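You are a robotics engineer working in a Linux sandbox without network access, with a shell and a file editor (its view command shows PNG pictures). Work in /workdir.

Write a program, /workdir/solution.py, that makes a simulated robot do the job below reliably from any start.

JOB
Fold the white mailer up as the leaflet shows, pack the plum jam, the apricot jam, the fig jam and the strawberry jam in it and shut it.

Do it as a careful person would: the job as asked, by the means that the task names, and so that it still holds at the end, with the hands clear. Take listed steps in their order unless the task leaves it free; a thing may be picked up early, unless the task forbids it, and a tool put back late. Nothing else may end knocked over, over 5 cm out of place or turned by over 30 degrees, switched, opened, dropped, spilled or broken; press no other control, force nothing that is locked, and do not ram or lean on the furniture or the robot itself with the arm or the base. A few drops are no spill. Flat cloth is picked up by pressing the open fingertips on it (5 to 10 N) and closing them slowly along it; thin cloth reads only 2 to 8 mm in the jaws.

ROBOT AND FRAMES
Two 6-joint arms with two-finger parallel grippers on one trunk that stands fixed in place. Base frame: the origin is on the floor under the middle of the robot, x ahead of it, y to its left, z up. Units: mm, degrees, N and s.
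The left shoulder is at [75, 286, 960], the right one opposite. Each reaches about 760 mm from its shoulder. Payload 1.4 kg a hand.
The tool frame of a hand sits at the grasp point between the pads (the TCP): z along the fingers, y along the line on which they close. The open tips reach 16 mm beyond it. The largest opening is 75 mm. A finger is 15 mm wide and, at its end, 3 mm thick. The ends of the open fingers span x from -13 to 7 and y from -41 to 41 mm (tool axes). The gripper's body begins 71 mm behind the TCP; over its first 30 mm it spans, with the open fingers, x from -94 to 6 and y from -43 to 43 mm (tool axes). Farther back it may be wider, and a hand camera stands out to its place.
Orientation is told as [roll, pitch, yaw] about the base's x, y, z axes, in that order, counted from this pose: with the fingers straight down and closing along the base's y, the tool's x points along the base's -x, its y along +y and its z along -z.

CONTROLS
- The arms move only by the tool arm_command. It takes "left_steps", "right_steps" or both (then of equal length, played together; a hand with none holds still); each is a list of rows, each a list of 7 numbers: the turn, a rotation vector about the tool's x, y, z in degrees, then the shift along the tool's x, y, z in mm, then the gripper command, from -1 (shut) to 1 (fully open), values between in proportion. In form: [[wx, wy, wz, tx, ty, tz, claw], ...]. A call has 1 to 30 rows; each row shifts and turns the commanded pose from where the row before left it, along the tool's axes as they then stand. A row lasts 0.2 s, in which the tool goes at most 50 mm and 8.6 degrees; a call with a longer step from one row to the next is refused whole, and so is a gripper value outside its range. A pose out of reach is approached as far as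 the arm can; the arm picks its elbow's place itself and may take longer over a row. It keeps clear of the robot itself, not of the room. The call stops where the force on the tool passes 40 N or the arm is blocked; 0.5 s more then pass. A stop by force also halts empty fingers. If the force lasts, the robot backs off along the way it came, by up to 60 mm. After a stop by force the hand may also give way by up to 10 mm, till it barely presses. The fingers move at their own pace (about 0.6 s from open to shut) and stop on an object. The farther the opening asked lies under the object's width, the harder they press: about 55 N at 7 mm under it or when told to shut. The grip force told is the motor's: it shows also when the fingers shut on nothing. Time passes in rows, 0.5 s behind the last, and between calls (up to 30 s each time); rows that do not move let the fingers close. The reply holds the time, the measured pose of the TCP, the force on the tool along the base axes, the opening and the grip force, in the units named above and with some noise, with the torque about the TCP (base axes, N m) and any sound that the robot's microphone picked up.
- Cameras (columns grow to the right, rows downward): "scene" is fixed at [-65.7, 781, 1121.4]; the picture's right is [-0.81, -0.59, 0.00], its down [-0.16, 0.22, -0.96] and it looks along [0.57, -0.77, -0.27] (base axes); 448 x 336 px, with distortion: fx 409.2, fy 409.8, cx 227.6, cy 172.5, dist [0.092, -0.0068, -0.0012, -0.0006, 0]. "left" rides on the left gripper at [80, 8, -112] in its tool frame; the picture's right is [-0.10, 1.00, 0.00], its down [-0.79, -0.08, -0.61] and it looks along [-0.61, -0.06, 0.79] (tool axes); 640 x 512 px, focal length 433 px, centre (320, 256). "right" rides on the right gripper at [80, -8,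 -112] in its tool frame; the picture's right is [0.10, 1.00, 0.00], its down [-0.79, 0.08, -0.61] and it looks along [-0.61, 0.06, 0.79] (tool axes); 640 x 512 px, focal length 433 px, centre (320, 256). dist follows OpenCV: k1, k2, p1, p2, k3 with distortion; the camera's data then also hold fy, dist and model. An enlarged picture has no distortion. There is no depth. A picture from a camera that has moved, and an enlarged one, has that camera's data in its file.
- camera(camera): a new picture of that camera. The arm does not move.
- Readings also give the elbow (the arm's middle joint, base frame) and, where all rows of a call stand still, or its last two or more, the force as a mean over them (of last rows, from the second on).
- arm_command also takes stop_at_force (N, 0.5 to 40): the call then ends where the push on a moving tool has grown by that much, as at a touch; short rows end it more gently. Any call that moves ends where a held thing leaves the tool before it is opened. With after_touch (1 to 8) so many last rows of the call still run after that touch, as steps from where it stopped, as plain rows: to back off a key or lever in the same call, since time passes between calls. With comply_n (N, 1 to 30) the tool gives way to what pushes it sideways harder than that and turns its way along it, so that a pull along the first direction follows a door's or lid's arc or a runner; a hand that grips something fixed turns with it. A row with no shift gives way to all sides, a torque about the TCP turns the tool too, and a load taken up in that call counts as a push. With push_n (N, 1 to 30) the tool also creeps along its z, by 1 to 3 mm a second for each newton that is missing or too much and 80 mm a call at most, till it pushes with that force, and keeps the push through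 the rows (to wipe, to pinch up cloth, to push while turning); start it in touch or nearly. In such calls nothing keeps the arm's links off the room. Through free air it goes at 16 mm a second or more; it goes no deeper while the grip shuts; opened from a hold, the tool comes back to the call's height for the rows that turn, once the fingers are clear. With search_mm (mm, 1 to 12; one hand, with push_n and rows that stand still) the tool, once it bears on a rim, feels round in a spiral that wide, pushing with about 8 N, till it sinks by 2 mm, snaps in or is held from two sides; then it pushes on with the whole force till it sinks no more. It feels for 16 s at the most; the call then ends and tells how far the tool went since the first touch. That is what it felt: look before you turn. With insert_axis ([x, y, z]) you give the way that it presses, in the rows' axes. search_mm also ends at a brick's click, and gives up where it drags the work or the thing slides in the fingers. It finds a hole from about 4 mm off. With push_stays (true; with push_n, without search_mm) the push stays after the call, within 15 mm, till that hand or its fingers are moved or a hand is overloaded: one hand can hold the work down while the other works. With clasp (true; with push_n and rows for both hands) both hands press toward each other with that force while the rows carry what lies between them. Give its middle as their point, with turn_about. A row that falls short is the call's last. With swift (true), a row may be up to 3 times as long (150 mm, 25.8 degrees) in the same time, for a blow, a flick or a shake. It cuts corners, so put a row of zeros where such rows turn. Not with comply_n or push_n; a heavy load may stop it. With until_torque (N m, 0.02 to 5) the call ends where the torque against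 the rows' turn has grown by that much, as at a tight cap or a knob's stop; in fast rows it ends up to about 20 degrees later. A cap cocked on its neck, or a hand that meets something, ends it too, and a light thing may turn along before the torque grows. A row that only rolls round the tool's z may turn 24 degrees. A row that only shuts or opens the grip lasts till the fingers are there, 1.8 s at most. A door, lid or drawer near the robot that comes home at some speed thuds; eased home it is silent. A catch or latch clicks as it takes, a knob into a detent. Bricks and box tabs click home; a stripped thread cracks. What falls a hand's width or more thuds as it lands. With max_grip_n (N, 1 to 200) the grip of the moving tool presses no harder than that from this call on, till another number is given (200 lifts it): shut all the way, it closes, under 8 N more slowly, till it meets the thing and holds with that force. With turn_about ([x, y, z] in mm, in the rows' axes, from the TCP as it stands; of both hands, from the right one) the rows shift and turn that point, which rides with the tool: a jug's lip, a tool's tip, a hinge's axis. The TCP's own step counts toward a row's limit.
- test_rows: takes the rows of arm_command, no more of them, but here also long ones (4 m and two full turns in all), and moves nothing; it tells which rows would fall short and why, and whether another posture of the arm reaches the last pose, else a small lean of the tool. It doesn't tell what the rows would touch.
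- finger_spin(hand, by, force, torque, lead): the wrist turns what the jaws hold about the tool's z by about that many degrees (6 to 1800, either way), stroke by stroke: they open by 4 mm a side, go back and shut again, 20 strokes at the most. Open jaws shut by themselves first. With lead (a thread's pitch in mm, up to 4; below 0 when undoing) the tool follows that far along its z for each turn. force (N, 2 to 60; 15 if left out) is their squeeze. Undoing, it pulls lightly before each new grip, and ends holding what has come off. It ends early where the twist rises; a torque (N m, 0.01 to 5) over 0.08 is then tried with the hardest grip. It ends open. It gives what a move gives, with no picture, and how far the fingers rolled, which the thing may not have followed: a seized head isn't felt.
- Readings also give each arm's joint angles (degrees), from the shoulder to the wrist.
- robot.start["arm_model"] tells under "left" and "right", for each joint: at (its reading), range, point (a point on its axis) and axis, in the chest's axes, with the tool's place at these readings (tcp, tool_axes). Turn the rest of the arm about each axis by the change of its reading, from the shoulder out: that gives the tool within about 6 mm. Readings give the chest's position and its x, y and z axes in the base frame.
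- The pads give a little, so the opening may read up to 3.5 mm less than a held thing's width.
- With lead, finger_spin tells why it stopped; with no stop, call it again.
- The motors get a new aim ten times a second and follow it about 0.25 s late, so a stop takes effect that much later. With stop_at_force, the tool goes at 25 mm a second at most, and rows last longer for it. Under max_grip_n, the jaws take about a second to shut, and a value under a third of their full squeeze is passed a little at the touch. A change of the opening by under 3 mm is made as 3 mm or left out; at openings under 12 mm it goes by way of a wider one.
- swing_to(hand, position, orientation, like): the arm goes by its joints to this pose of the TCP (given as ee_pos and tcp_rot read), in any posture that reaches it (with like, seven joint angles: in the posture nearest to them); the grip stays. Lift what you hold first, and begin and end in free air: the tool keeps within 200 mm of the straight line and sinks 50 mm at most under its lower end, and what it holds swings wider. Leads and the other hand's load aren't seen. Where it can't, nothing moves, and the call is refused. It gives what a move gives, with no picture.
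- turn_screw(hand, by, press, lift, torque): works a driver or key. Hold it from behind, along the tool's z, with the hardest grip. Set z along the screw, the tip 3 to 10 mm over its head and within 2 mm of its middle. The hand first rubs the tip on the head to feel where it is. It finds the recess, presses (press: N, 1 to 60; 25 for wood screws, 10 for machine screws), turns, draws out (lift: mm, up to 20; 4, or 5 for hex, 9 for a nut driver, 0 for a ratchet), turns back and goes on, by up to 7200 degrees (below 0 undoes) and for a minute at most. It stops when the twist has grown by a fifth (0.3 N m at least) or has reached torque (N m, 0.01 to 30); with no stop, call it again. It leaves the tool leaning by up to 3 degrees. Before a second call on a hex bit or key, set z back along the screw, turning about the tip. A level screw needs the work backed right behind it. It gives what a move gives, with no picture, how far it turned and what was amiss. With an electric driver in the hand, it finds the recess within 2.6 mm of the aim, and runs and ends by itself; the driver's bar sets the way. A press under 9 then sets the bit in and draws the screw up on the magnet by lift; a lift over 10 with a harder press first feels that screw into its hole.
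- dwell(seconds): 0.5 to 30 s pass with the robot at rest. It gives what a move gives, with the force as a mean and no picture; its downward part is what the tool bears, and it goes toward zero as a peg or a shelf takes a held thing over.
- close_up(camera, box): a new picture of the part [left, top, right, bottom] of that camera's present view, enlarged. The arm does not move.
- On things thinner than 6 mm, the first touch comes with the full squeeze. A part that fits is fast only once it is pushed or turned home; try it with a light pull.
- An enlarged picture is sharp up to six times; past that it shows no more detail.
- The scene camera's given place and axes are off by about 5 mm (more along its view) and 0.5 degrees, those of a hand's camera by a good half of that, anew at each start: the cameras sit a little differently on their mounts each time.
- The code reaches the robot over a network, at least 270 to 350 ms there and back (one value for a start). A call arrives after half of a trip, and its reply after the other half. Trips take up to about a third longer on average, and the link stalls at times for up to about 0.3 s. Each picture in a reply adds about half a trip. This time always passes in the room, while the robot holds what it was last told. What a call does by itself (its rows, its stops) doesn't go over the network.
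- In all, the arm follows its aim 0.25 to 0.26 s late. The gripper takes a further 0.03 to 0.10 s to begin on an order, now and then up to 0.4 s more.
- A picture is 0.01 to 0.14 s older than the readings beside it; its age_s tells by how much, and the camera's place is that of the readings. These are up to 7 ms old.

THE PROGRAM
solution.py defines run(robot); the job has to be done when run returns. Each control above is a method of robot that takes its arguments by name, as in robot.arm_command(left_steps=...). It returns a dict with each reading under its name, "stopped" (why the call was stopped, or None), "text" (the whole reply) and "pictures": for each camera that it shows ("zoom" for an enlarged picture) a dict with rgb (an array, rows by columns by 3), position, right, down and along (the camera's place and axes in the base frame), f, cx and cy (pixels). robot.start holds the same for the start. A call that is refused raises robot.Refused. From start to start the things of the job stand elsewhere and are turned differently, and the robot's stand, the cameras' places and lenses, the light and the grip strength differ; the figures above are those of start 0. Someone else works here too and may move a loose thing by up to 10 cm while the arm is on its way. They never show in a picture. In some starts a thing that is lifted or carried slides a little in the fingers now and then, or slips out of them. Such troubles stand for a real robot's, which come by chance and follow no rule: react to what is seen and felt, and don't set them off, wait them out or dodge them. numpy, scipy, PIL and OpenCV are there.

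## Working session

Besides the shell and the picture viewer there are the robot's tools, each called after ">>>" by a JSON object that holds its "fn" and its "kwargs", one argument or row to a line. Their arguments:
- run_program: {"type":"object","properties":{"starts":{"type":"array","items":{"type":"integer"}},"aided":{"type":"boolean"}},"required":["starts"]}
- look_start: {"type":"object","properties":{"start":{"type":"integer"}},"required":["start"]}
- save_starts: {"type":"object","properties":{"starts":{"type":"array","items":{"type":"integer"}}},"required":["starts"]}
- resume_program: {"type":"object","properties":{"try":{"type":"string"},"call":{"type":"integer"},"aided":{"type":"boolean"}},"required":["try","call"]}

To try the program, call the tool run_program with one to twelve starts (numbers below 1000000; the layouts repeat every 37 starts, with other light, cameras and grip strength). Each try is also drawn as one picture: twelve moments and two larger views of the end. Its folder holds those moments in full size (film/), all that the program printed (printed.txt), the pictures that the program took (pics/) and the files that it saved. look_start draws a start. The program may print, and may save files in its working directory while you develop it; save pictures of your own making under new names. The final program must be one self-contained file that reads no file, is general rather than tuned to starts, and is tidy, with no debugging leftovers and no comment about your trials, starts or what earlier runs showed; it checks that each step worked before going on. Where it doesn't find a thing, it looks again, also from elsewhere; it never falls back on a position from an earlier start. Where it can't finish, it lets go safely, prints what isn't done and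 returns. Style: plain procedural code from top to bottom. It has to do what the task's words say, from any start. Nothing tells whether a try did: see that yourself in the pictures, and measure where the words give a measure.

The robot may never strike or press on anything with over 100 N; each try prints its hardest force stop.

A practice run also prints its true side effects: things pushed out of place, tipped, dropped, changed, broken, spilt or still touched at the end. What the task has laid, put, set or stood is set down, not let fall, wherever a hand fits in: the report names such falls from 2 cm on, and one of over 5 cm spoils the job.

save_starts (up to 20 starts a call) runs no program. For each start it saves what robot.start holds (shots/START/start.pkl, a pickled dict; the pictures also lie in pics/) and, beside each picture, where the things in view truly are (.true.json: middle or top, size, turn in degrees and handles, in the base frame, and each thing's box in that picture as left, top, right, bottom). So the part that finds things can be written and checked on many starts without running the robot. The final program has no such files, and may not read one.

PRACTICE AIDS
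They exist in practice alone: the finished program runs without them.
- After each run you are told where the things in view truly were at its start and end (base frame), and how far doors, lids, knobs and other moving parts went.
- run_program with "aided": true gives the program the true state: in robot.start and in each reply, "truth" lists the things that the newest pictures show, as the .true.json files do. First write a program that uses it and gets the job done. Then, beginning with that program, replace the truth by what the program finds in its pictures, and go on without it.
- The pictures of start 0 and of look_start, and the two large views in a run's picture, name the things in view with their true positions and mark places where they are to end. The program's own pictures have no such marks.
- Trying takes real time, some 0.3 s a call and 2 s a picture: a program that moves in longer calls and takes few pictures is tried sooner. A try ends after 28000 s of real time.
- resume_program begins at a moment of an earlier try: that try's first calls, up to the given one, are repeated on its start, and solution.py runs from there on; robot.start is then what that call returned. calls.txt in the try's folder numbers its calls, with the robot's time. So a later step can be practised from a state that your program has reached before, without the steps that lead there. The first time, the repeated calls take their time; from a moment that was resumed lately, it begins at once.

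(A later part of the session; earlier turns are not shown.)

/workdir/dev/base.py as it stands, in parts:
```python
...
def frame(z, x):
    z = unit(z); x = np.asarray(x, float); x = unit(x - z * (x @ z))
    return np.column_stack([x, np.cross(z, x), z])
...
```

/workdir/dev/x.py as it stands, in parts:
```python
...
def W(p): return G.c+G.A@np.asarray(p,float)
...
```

View /workdir/pics/scenes.png

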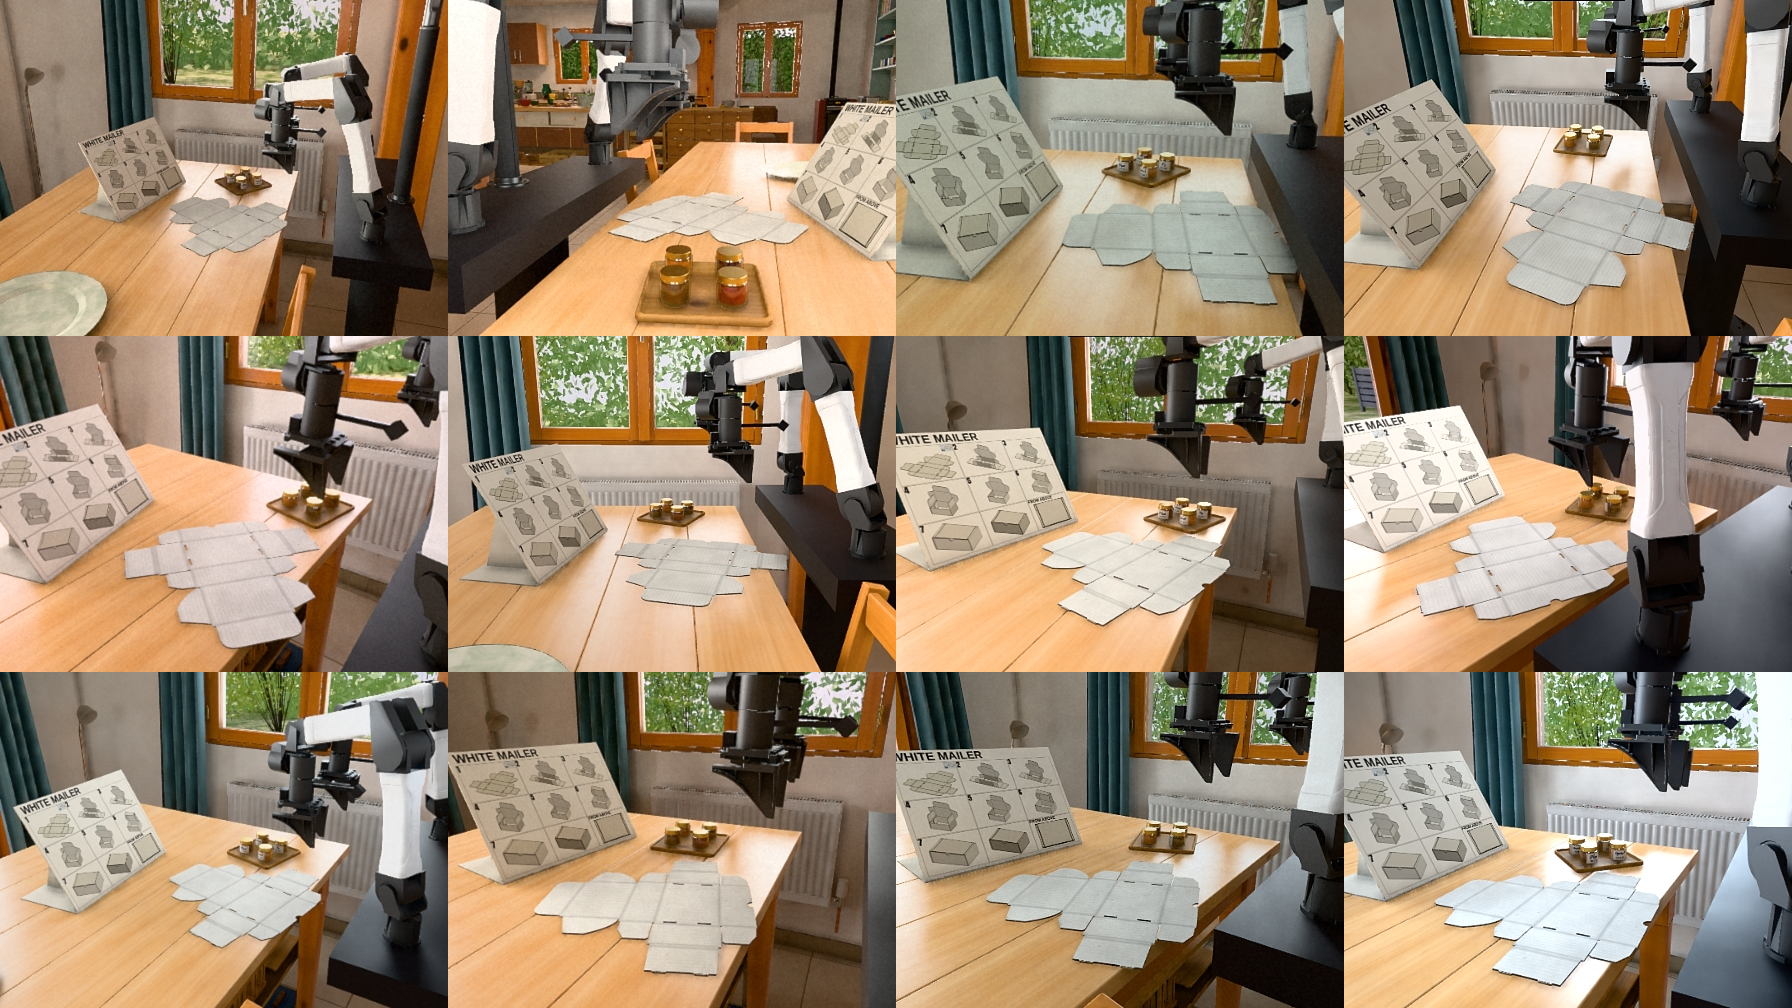

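```bash
cd /workdir; time python3 dev/cal3.py 2>&1 | cut -c1-330 | head -14; python3 - <<'E'
import json
for t in json.load(open('shots/1/pics/000_scene.true.json'))['things'][:4]: print(t)
for t in json.load(open('shots/1/pics/000_right.true.json'))['things'][:8]: print(t)
E
cat dev/e6.py; tail -12 runs/012_start35/printed.txt | cut -c1-300; ls runs/012_start35
```

```text
dt [-0.54  0.73 -0.31] [1.24 1.43 0.37]
013_start35 left off [ 1.33 -0.81  0.03 -1.31  2.24 -1.86] mount [-3.38 -0.57  1.61 -0.04 -0.37  0.06] flex [ 0.06  0.28  0.45  0.01  0.12 -0.01] dir [-0.19  0.   -0.01 -0.   -0.07 -0.12] 1.342837523478058
 std [0.19 0.27 0.18 0.18 0.3  0.17 1.07 0.87 1.29 0.22] 0.6774959316754033
dt [-0.29  0.65  0.45] [0.43 0.71 0.27]
013_start35 right off [-0.44  0.72 -0.33 -0.81 -0.48  0.95] mount [-3.09 -0.55  5.66 -0.17 -0.03  0.06] flex [-0.02  0.25 -0.47 -0.73  0.12  0.11] dir [-0.07 -0.01  0.08  0.    0.04 -0.15] 1.7371710588962208
 std [0.21 0.21 0.12 0.15 0.25 0.18 1.33 1.   1.24 0.23] 0.6832644651961796
dt [ 0.15 -0.62 -0.31] [1.31 0.96 0.35]
013_start23 left off [-1.18  3.55 -2.71  3.9   0.15  0.73] mount [ 0.03 -2.48  1.6   0.41 -0.02  0.1 ] flex [-0.19 -0.09  0.29 -0.61  0.47 -0.8 ] dir [-0.54  0.11 -0.13 -0.08 -0.11 -0.15] 2.289144402175614
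 std [0.4  0.23 0.23 0.24 0.41 0.32 1.4  2.29 1.36 0.27] 0.8082082053153115
dt [ 0.21 -0.02  0.03] [0.57 0.6  0.27]
013_start23 right off [ 0.27  2.47 -1.38  0.97  2.44 -2.44] mount [-1.59 -0.66 -1.36 -0.03  0.38 -0.02] flex [-0.08  0.    0.36 -0.26  0.33 -0.58] dir [-0.11 -0.05 -0.05 -0.07 -0.36 -0.06] 1.4607240214136072
 std [0.2  0.19 0.13 0.13 0.28 0.26 1.11 1.06 1.09 0.18] 0.6818223827257144
[('back', -0.0, 1.0, -0.9, 79), ('bear', -0.71, 0.71, 0.1, 49), ('bear', -0.0, 1.0, 0.3, 715), ('bear', 0.85, 0.52, 0.2, 496), ('bear', 0.99, 0.11, -0.3, 576), ('fear', -0.99, 0.11, 0.6, 425), ('fear', -0.85, 0.52, 0.6, 347), ('fear', 0.0, 1.0, 0.4, 581), ('fear', 0.71, 0.71, -0.2, 40), ('floor', -0.0, -1.0, -0.0, 729), ('floor'
{'name': 'white mailer', 'centre': [315.0, 119.0, 771.0], 'size': [176.0, 115.0, 3.0], 'yaw': -90.0, 'tilt': 0, 'foot_top_z': [770.0, 773.0], 'box': [243, 213, 316, 263]}
{'name': 'plum jam', 'centre': [465.0, -314.0, 799.0], 'size': [45.0, 44.0, 46.0], 'yaw': -174.0, 'tilt': 0, 'foot_top_z': [776.0, 822.0], 'box': [240, 147, 255, 165]}
{'name': 'white mailer inside', 'top': [319.0, 119.0, 773.0], 'size': [132.0, 88.0], 'yaw': -90.0}
{'name': 'apricot jam', 'centre': [386.0, -305.0, 799.0], 'size': [45.0, 44.0, 46.0], 'yaw': 162.0, 'tilt': 0, 'foot_top_z': [776.0, 822.0], 'box': [266, 150, 282, 168]}
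{'name': 'white mailer', 'centre': [315.0, 119.0, 771.0], 'size': [176.0, 115.0, 3.0], 'yaw': -90.0, 'tilt': 0, 'foot_top_z': [770.0, 773.0]}
{'name': 'plum jam', 'centre': [465.0, -314.0, 799.0], 'size': [45.0, 44.0, 46.0], 'yaw': -174.0, 'tilt': 0, 'foot_top_z': [776.0, 822.0], 'box': [270, 225, 322, 291]}
{'name': 'white mailer inside', 'top': [319.0, 119.0, 773.0], 'size': [132.0, 88.0], 'yaw': -90.0}
{'name': 'apricot jam', 'centre': [386.0, -305.0, 799.0], 'size': [45.0, 44.0, 46.0], 'yaw': 162.0, 'tilt': 0, 'foot_top_z': [776.0, 822.0], 'box': [285, 146, 345, 222]}
{'name': 'fig jam', 'centre': [377.0, -385.0, 799.0], 'size': [45.0, 44.0, 46.0], 'yaw': -174.0, 'tilt': 0, 'foot_top_z': [776.0, 822.0], 'box': [176, 124, 245, 202]}
{'name': 'strawberry jam', 'centre': [457.0, -393.0, 799.0], 'size': [45.0, 44.0, 46.0], 'yaw': 162.0, 'tilt': 0, 'foot_top_z': [776.0, 822.0], 'box': [208, 210, 236, 276]}
{'name': 'white mailer right outer wall', 'centre': [315.0, -1.0, 771.0], 'moves': 'turns', 'axis': [-1.0, 0.0, 0.0], 'pivot': [315.0, 31.0, 771.0], 'now': -0.0, 'shut_open': [90.0, 0.0]}
{'name': 'white mailer right front ear', 'centre': [227.0, 9.0, 771.0], 'handles': [[231.0, -11.0, 771.0]], 'moves': 'turns', 'axis': [-1.0, 0.0, 0.0], 'pivot': [225.0, 34.0, 771.0], 'now': -0.0, 'shut_open': [90.0, 0.0]}
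def run(robot):
    init(robot); setbox()
    rng=np.random.default_rng(1)
    for h in ('left','right'):
        o='right' if h=='left' else 'left'; s=SIDE[h]
        mv(o,([260,-480*s,980],rpy([0,0,0]),1))
        k=0
        while k<26:
            p=W([rng.uniform(-90,120),rng.uniform(-150,150),rng.uniform(40,140)])
            R=tilt(rng.uniform(-180,180),rng.uniform(0,40),rng.uniform(-110,110)+(-30 if s>0 else 40))
            if p[0]<290 or p[0]>520 or (s<0 and p[1]>200) or p[1]<40 or (p-250*R[:,2])[0]<230: continue
            p0,Q0=G.cmd[h]; d=logr(Q0.T@R)
            if min(margin(h,p0+(p-p0)*t,Q0@rv(d*t)) for t in np.linspace(0.1,1,10))<5: continue
            cam=p+R@[80,8*s,-112]; al=R@[-.61,0,.79]
            if al[2]>-0.6 or cam[0]<220: continue
            hit=G.A.T@(cam+al*(772-cam[2])/al[2]-G.c)
            if not(-100<hit[0]<200 and abs(hit[1])<140): continue
            mv(h,(p,R,1 if k%2 else -1)); mv(h,(None,None)); pic(h,f'c_{h}_{k}'); k+=1
        mv(h,(G.cmd[h][0]+[0,0,50],None))
        mv(h,([330,200*s,950],rpy([0,0,0])))
calls.txt
film
film.png
log.pkl
log.txt
pics
printed.txt
solution.py
real	0m11.446s
user	0m15.660s
sys	0m0.287s
```

```bash
cd /workdir; python3 - <<'E'
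import json,pickle,numpy as np,cv2
seen=set()
for s in (1,18,35):
  for c in ('scene','left','right'):
    for t in json.load(open(f'shots/{s}/pics/000_{c}.true.json'))['things']:
        if s==1 and 'now' in t and t['name'] not in seen: seen.add(t['name']); print(t['name'][13:],t.get('handles'),t['shut_open'])
for f in ['base','kin']: exec(open(f'dev/{f}.py').read())
ims=[]
for run,h,k in (('013_start35','left',1),('013_start35','left',2),('013_start23','right',1),('013_start23','right',2)):
    p,r,last=pickle.load(open(f'runs/{run}/c_{h}_{k}.pkl','rb'))
    ims.append(p['rgb']); print(last[h+'_finger_gap'],{k:v for k,v in p.items() if k!='rgb'})
cv2.imwrite('pics/m.png',np.vstack([np.hstack(ims[:2]),np.hstack(ims[2:])])[...,::-1])
E
```

```text
right outer wall None [90.0, 0.0]
right front ear [[231.0, -11.0, 771.0]] [90.0, 0.0]
right wall top None [90.0, 0.0]
right inner wall [[315.0, -93.0, 771.0]] [90.0, 0.0]
front wall None [90.0, 0.0]
right back ear [[398.0, -11.0, 771.0]] [90.0, 0.0]
back wall None [90.0, 0.0]
right lid wing [[503.0, -4.0, 771.0]] [90.0, 0.0]
left front ear [[231.0, 250.0, 771.0]] [90.0, 0.0]
75.0 {'position': array([310.6, 306.4, 946.3]), 'right': array([0.8372, 0.5438, 0.0591]), 'down': array([ 0.377, -0.652,  0.658]), 'along': array([ 0.3963, -0.5286, -0.7508]), 'f': 432.6, 'cx': 320.0, 'cy': 256.0, 'age_s': 0.046}
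0.0 {'position': array([ 312. ,   41.8, 1011.2]), 'right': array([-0.9347,  0.317 , -0.1612]), 'down': array([0.2436, 0.901 , 0.3592]), 'along': array([ 0.2591,  0.2964, -0.9193]), 'f': 432.6, 'cx': 320.0, 'cy': 256.0, 'age_s': 0.024}
74.8 {'position': array([221.4, 172. , 911.9]), 'right': array([0.5198, 0.7859, 0.3348]), 'down': array([ 0.3867, -0.5659,  0.7281]), 'along': array([ 0.7617, -0.249 , -0.5981]), 'f': 432.6, 'cx': 320.0, 'cy': 256.0, 'age_s': 0.124}
0.0 {'position': array([ 3.460e+02, -7.000e-01,  9.546e+02]), 'right': array([-0.7506, -0.6267, -0.2095]), 'down': array([-0.6319,  0.5881,  0.5049]), 'along': array([-0.1931,  0.5113, -0.8375]), 'f': 432.6, 'cx': 320.0, 'cy': 256.0, 'age_s': 0.13}
```

View /workdir/pics/m.png

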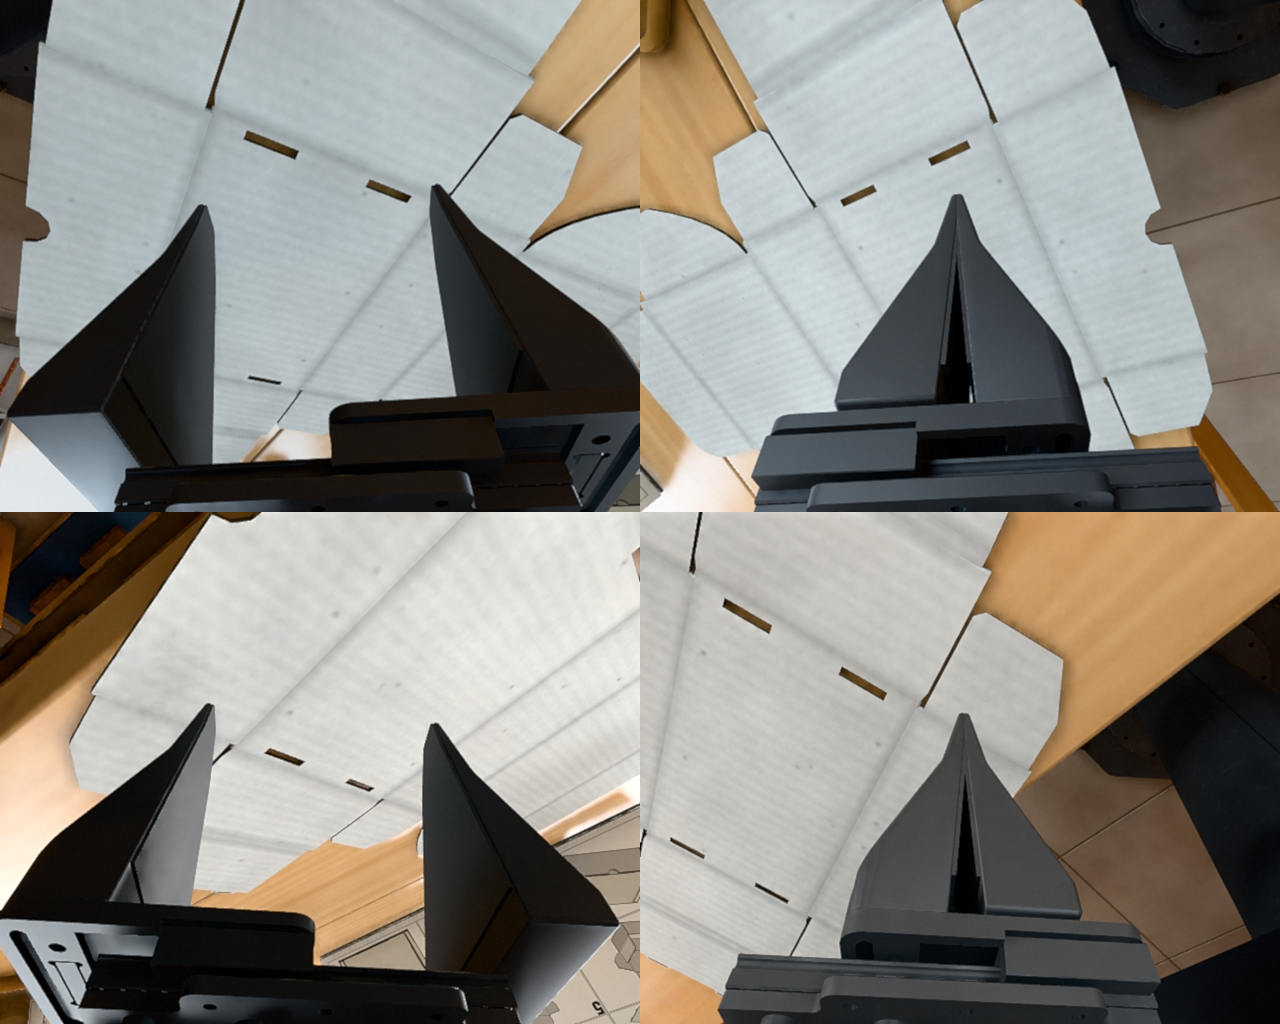

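```bash
mkdir -p /workdir/src; cd /workdir/src
cat > a_geo.py <<'E'
"""Folds a roll-end mailer from its flat blank, packs four jars of jam in it and shuts it.

Units are mm, degrees and N. A pose is a pair (TCP position, tool axes).
"""
from types import SimpleNamespace

import cv2
import numpy as np

TABLE = 770.0
SIDE = {'left': 1.0, 'right': -1.0}
UP = np.array([0.0, 0.0, 1.0])
S = SimpleNamespace()


class Unfinished(Exception):
    """A step of the job could not be done."""


# ---------------------------------------------------------------- geometry

def rot(vector):
    return cv2.Rodrigues(np.radians(np.asarray(vector, float)))[0]


def rot_vector(R):
    return np.degrees(cv2.Rodrigues(R)[0][:, 0])


def heading(azimuth):
    return np.array([np.cos(np.radians(azimuth)), np.sin(np.radians(azimuth)), 0.0])


def wrapped(angle):
    return (angle + 180.0) % 360.0 - 180.0


def tool_axes(yaw, toward=0.0, lean=0.0):
    """The tool points down, is turned by yaw, then leans till its fingers point toward an azimuth."""
    return rot(lean * heading(toward - 90)) @ rot(yaw * UP) @ np.diag([-1.0, 1.0, -1.0])


# ---------------------------------------------------------------- the arms

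JOINT_LOW = np.array([-148.0, -88, 2, -88, 2, -118])
JOINT_HIGH = np.array([173.0, 118, 175, 88, 178, 118])
JOINT_STIFFNESS = np.array([250.0, 280, 180, 17, 17, 8])    # N m / rad
TIP = 16.0


def joints_for(hand, p, R):
    """The joint angles of a pose, and the reach that is to spare there."""
    s = SIDE[hand]
    z = R[:, 2]
    wrist = p - 166.3 * z - 44.0 * R[:, 0] - [60, 300 * s, 960]
    azimuth = np.arctan2(wrist[1], wrist[0])
    out = heading(np.degrees(azimuth))
    pitch = np.arctan2(-z[2], z @ out)
    swing = np.arcsin(np.clip(z @ np.cross(UP, out), -1, 1))
    back = -(out * np.sin(pitch) + UP * np.cos(pitch))
    roll = np.arctan2(np.cross(back, R[:, 0]) @ z, back @ R[:, 0])
    r, h = wrist @ out - 20 - 74 * np.cos(pitch), wrist[2] + 74 * np.sin(pitch)
    upper, fore = 264.0, 252.24
    d = np.clip(np.hypot(r, h), 30, upper + fore - 1e-6)
    shoulder = np.arctan2(r, h) - np.arccos((upper ** 2 + d ** 2 - fore ** 2) / (2 * upper * d))
    elbow = np.pi - np.arccos((upper ** 2 + fore ** 2 - d ** 2) / (2 * upper * fore)) + np.arctan2(60, 245)
    q = [-s * azimuth, shoulder, elbow, pitch - shoulder - elbow + np.pi / 2, np.pi / 2 + s * swing, -s * roll]
    return np.degrees(q), upper + fore - np.hypot(r, h)


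def margin(hand, p, R):
    q, spare = joints_for(hand, p, R)
    return min(np.min(q - JOINT_LOW), np.min(JOINT_HIGH - q), spare)


def chain(hand, q):
    """The pose at these joint angles, with each joint's axis and a point on it."""
    s = SIDE[hand]
    offsets = ([60, 300 * s, 960], [20, 0, 0], [0, 0, 264], [245, 0, 60], [74, 0, 0], [0, 0, 0])
    own_axes = ([0, 0, -s], [0, 1, 0], [0, 1, 0], [0, 1, 0], [0, 0, s], [-s, 0, 0])
    p, A, points, axes = np.zeros(3), np.eye(3), [], []
    for offset, axis, angle in zip(offsets, np.array(own_axes, float), q - [0, 0, 90, 0, 90, 0]):
        p = p + A @ offset
        points.append(p)
        axes.append(A @ axis)
        A = A @ rot(axis * angle)
    R = A @ [[0, 0, 1], [0, 1, 0], [-1, 0, 0]]
    return p + R @ [44, 0, 166.3], R, np.array(points), np.array(axes)


def torques(points, axes, at, force):
    """The joint torques in N m that a force at a point gives."""
    return np.sum(axes * np.cross(at - points, force), axis=1) / 1000


def gravity(hand, q):
    p, R, points, axes = chain(hand, q)
    masses = ((1.0, points[2], 1), (0.8, points[3], 2), (0.4, points[4], 3), (0.7, p + R @ [-44, 0, -100], 5))
    return sum(torques(points, axes, at, -9.81 * m * UP) * (np.arange(6) <= last) for m, at, last in masses)


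E
cat > b_card.py <<'E'
# ---------------------------------------------------------------- the mailer
# Its own frame: u runs from the front wall to the lid, v to the left, z up, from the middle of the floor.

CARD = 2.8


def mirrored(points, su=1, sv=1):
    return [(su * u, sv * v) for u, v in points]


def symmetric(half):
    return half + mirrored(half[::-1], sv=-1)


def die_line():
    """For each panel its parent, a point on its crease, the way it lies from there, and its outline."""
    notch = [(-120 + 10.5 * np.cos(a), 10.5 * np.sin(a)) for a in np.radians([15, 45, 70, 90])]
    corner = [(265 + 22 * np.sin(a), 49.5 + 22 * np.cos(a)) for a in np.radians([0, 22, 45, 68, 90])]
    ear = [(59, 84.8), (59, 132), (63, 136.3), (100, 136.3), (114.3, 113), (117, 84.8)]
    wing = [(122, 76.7), (123.5, 89), (131, 102), (145, 115), (169, 128.5), (203, 128.5), (222, 76.7)]
    panels = {
        'floor': (None, (0, 0), (0, 0), symmetric([(-57.5, 88.2), (57.5, 88.2)])),
        'front': ('floor', (-57.5, 0), (-1, 0), symmetric(notch + [(-120, 84.8), (-57.5, 84.8)])),
        'back': ('floor', (57.5, 0), (1, 0), symmetric([(57.5, 84.5), (120.5, 84.5)])),
        'lid': ('back', (120.5, 0), (1, 0), symmetric([(120.5, 76.7), (231, 76.7)])),
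        'tuck': ('lid', (231, 0), (1, 0), symmetric([(231, 71.5)] + corner))}
    for s in (1, -1):
        strips = (('outer', 'floor', 88.2, 57.5, 151.3, 57.5), ('top', ('outer', s), 151.3, 53.8, 158, 53.5),
                  ('inner', ('top', s), 158, 53.5, 216, 50.5))
        for name, parent, v0, u0, v1, u1 in strips:
            panels[name, s] = (parent, (0, v0 * s), (0, s), mirrored([(-u0, v0), (-u1, v1), (u1, v1), (u0, v0)], sv=s))
        panels['front ear', s] = ('front', (0, 84.8 * s), (0, s), mirrored(ear, -1, s))
        panels['back ear', s] = ('back', (0, 84.8 * s), (0, s), mirrored(ear, 1, s))
        panels['wing', s] = ('lid', (0, 76.7 * s), (0, s), mirrored(wing, 1, s))
    return panels


PANELS = die_line()
CREASES = list(PANELS)[1:]
SLOTS = [mirrored([(18, 79.5), (18, 83.5), (41, 83.5), (41, 79.5)], su, sv) for su in (1, -1) for sv in (1, -1)]


def panel_frames(folds):
    """For each panel (R, t), which take (u, v, height over the card's mid-plane) into the mailer's frame."""
    frames = {'floor': (np.eye(3), CARD / 2 * UP)}
    for name in CREASES:
        parent, at, way, _ = PANELS[name]
        R, t = frames[parent]
        Q, at = rot(np.array([way[1], -way[0], 0.0]) * folds.get(name, 0.0)), np.array([*at, 0.0])
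        frames[name] = (R @ Q, t + R @ (at - Q @ at))
    return frames


def within(outline, point):
    return cv2.pointPolygonTest(np.float32(outline), (float(point[0]), float(point[1])), False) >= 0


def edge_samples(step=5.0):
    """Rows of (panel number, u, v, outward normal, whether it is a cut edge) along every panel's outline."""
    rows = []
    for k, (name, (_, _, _, outline)) in enumerate(PANELS.items()):
        for ring in [outline] + (SLOTS if name == 'floor' else []):
            corners = np.array(ring, float)
            for a, b in zip(corners, np.roll(corners, -1, axis=0)):
                length = np.linalg.norm(b - a)
                if length < step:
                    continue
                normal = np.array([b[1] - a[1], a[0] - b[0]]) / length
                if within(ring, (a + b) / 2 + 0.3 * normal) == (ring is outline):
                    normal = -normal
                for share in (np.arange(length // step) + 0.5) / (length // step):
                    point = a + (b - a) * share
                    joined = ring is outline and any(within(p[3], point + 0.4 * normal) for p in PANELS.values())
                    rows.append([k, *point, *normal, not joined])
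    return np.array(rows)


EDGES = edge_samples()


E
cat > /tmp/tips.py <<'E'
import pickle,numpy as np,cv2
exec(open('/workdir/src/a_geo.py').read())
np.set_printoptions(precision=2,suppress=True,linewidth=200)
def camnom(h):
    s=SIDE[h]; M=np.array([[-0.0975*s,0.9952,0],[-0.7868,-0.0772*s,-0.6124],[-0.6095,-0.0596*s,0.7906]]).T
    U,_,V=np.linalg.svd(M); return np.array([80,7.85*s,-111.45]),U@V
def apex(L,u,v):
    u0,v0=int(u)-22,int(v)-22; W=cv2.resize(L[v0:v0+50,u0:u0+45],None,fx=4,fy=4,interpolation=cv2.INTER_LINEAR)
    lo,hi=np.percentile(W[-30:],8),np.median(W[:40]); m=(W<(lo+hi)/2).astype(np.uint8)
    n,lab=cv2.connectedComponents(m); k=np.bincount(lab[-8:][m[-8:]>0]).argmax(); ys,xs=np.nonzero(lab==k)
    top=ys.min(); return u0+(xs[ys<top+10].mean()+.5)/4-.5,v0+top/4-.5,lo,hi
for h in SIDE:
  t,M=camnom(h); out=[]
  for s in range(37):
    d=pickle.load(open(f'/workdir/shots/{s}/start.pkl','rb')); L=d['pictures'][h]['rgb'].max(2).astype(np.float32); o=[]
    for f in (-1,1):
        c=(np.array([6,f*(d[h+'_finger_gap']/2+0.9),16])-t)@M; u,v=319.5+432.6*c[0]/c[2],255.5+432.6*c[1]/c[2]
        a=apex(L,u,v); o+=[a[0]-u,a[1]-v]
    out.append(o)
  out=np.array(out); print(h,np.median(out,0),np.std(out,0)); print(out[:10].T); print(np.std(out[:,0]-out[:,2]),np.std(out[:,1]-out[:,3]))
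E
python3 /tmp/tips.py
```

```text
left [-2.43  2.32  5.47  1.64] [6.48 4.66 6.63 4.92]
[[-20.78   2.48   3.26  -0.19   4.75   6.12  -7.97  -0.39  -2.7  -13.29]
 [ -3.94   8.84  -3.44  -2.19   1.81  13.59  -0.43  -3.16   0.84   4.82]
 [ -8.97  -3.72  13.18   8.97   5.47  13.57   1.11   8.38   0.51 -15.07]
 [ -5.11   9.36  -6.11  -2.36   1.64  12.86  -1.88  -4.14   1.61   3.87]]
5.833609025887313 0.8889022914614507
right [-5.8   1.14  2.44  1.59] [7.27 5.08 5.52 5.14]
[[  1.72   0.4  -16.14 -22.05  -5.64  -6.69   0.18  -9.37  -5.8    1.05]
 [  5.89  -8.14   1.14  -1.86  -5.36   1.86   4.12   2.36   5.86   4.12]
 [  4.    10.49  -8.97   3.36  -0.04   4.53   3.4   -6.42   2.76   5.29]
 [  5.31  -7.91   1.56   8.56  -3.69   2.84   5.32   1.59   6.59   4.57]]
5.256214955541827 2.1427856152533424
```

```bash
cd /workdir; cat >> /tmp/tips.py <<'E'
print([pickle.load(open(f'/workdir/shots/{s}/start.pkl','rb'))['pictures']['left']['f'] for s in range(12)])
ims=[]
for run in ['013_start35','013_start23']:
  for h in SIDE:
    t,M=camnom(h); o=[]; row=[]
    for par in (1,0):
        D=[pickle.load(open(f'runs/{run}/c_{h}_{k}.pkl','rb')) for k in range(26) if (k%2==0)==bool(1-par) ]
        gap=D[0][2][h+'_finger_gap']
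        L=np.median([d[0]['rgb'].mean(2) for d in D],0).astype(np.float32)
        for f in ((-1,1) if gap>5 else (0,)):
            c=(np.array([6,f*(gap/2+0.9),16])-t)@M; u,v=319.5+432.6*c[0]/c[2],255.5+432.6*c[1]/c[2]
            a=apex(L,u,v); o+=[a[0]-u,a[1]-v]
            row.append(cv2.resize(L[int(v)-15:int(v)+35,int(u)-25:int(u)+25],None,fx=4,fy=4,interpolation=cv2.INTER_CUBIC))
    print(run,h,np.array(o)); ims.append(np.hstack(row))
cv2.imwrite('pics/m.png',np.vstack([np.hstack(ims[:2]),np.hstack(ims[2:])]))
E
python3 /tmp/tips.py | tail -5
```

```text
[432.6, 432.6, 432.6, 432.6, 432.6, 432.6, 432.6, 432.6, 432.6, 432.6, 432.6, 432.6]
013_start35 left [-4.93 -4.18  3.88 -5.38 -0.52 -4.93]
013_start35 right [-9.58  5.62 10.48  7.32  0.63  6.07]
013_start23 left [ 8.95 -2.43  7.69 -0.38  8.35 -1.68]
013_start23 right [1.39 1.85 2.64 2.35 1.98 1.82][ WARN:0@2.437] global loadsave.cpp:1063 imwrite_ Unsupported depth image for selected encoder is fallbacked to CV_8U.
```

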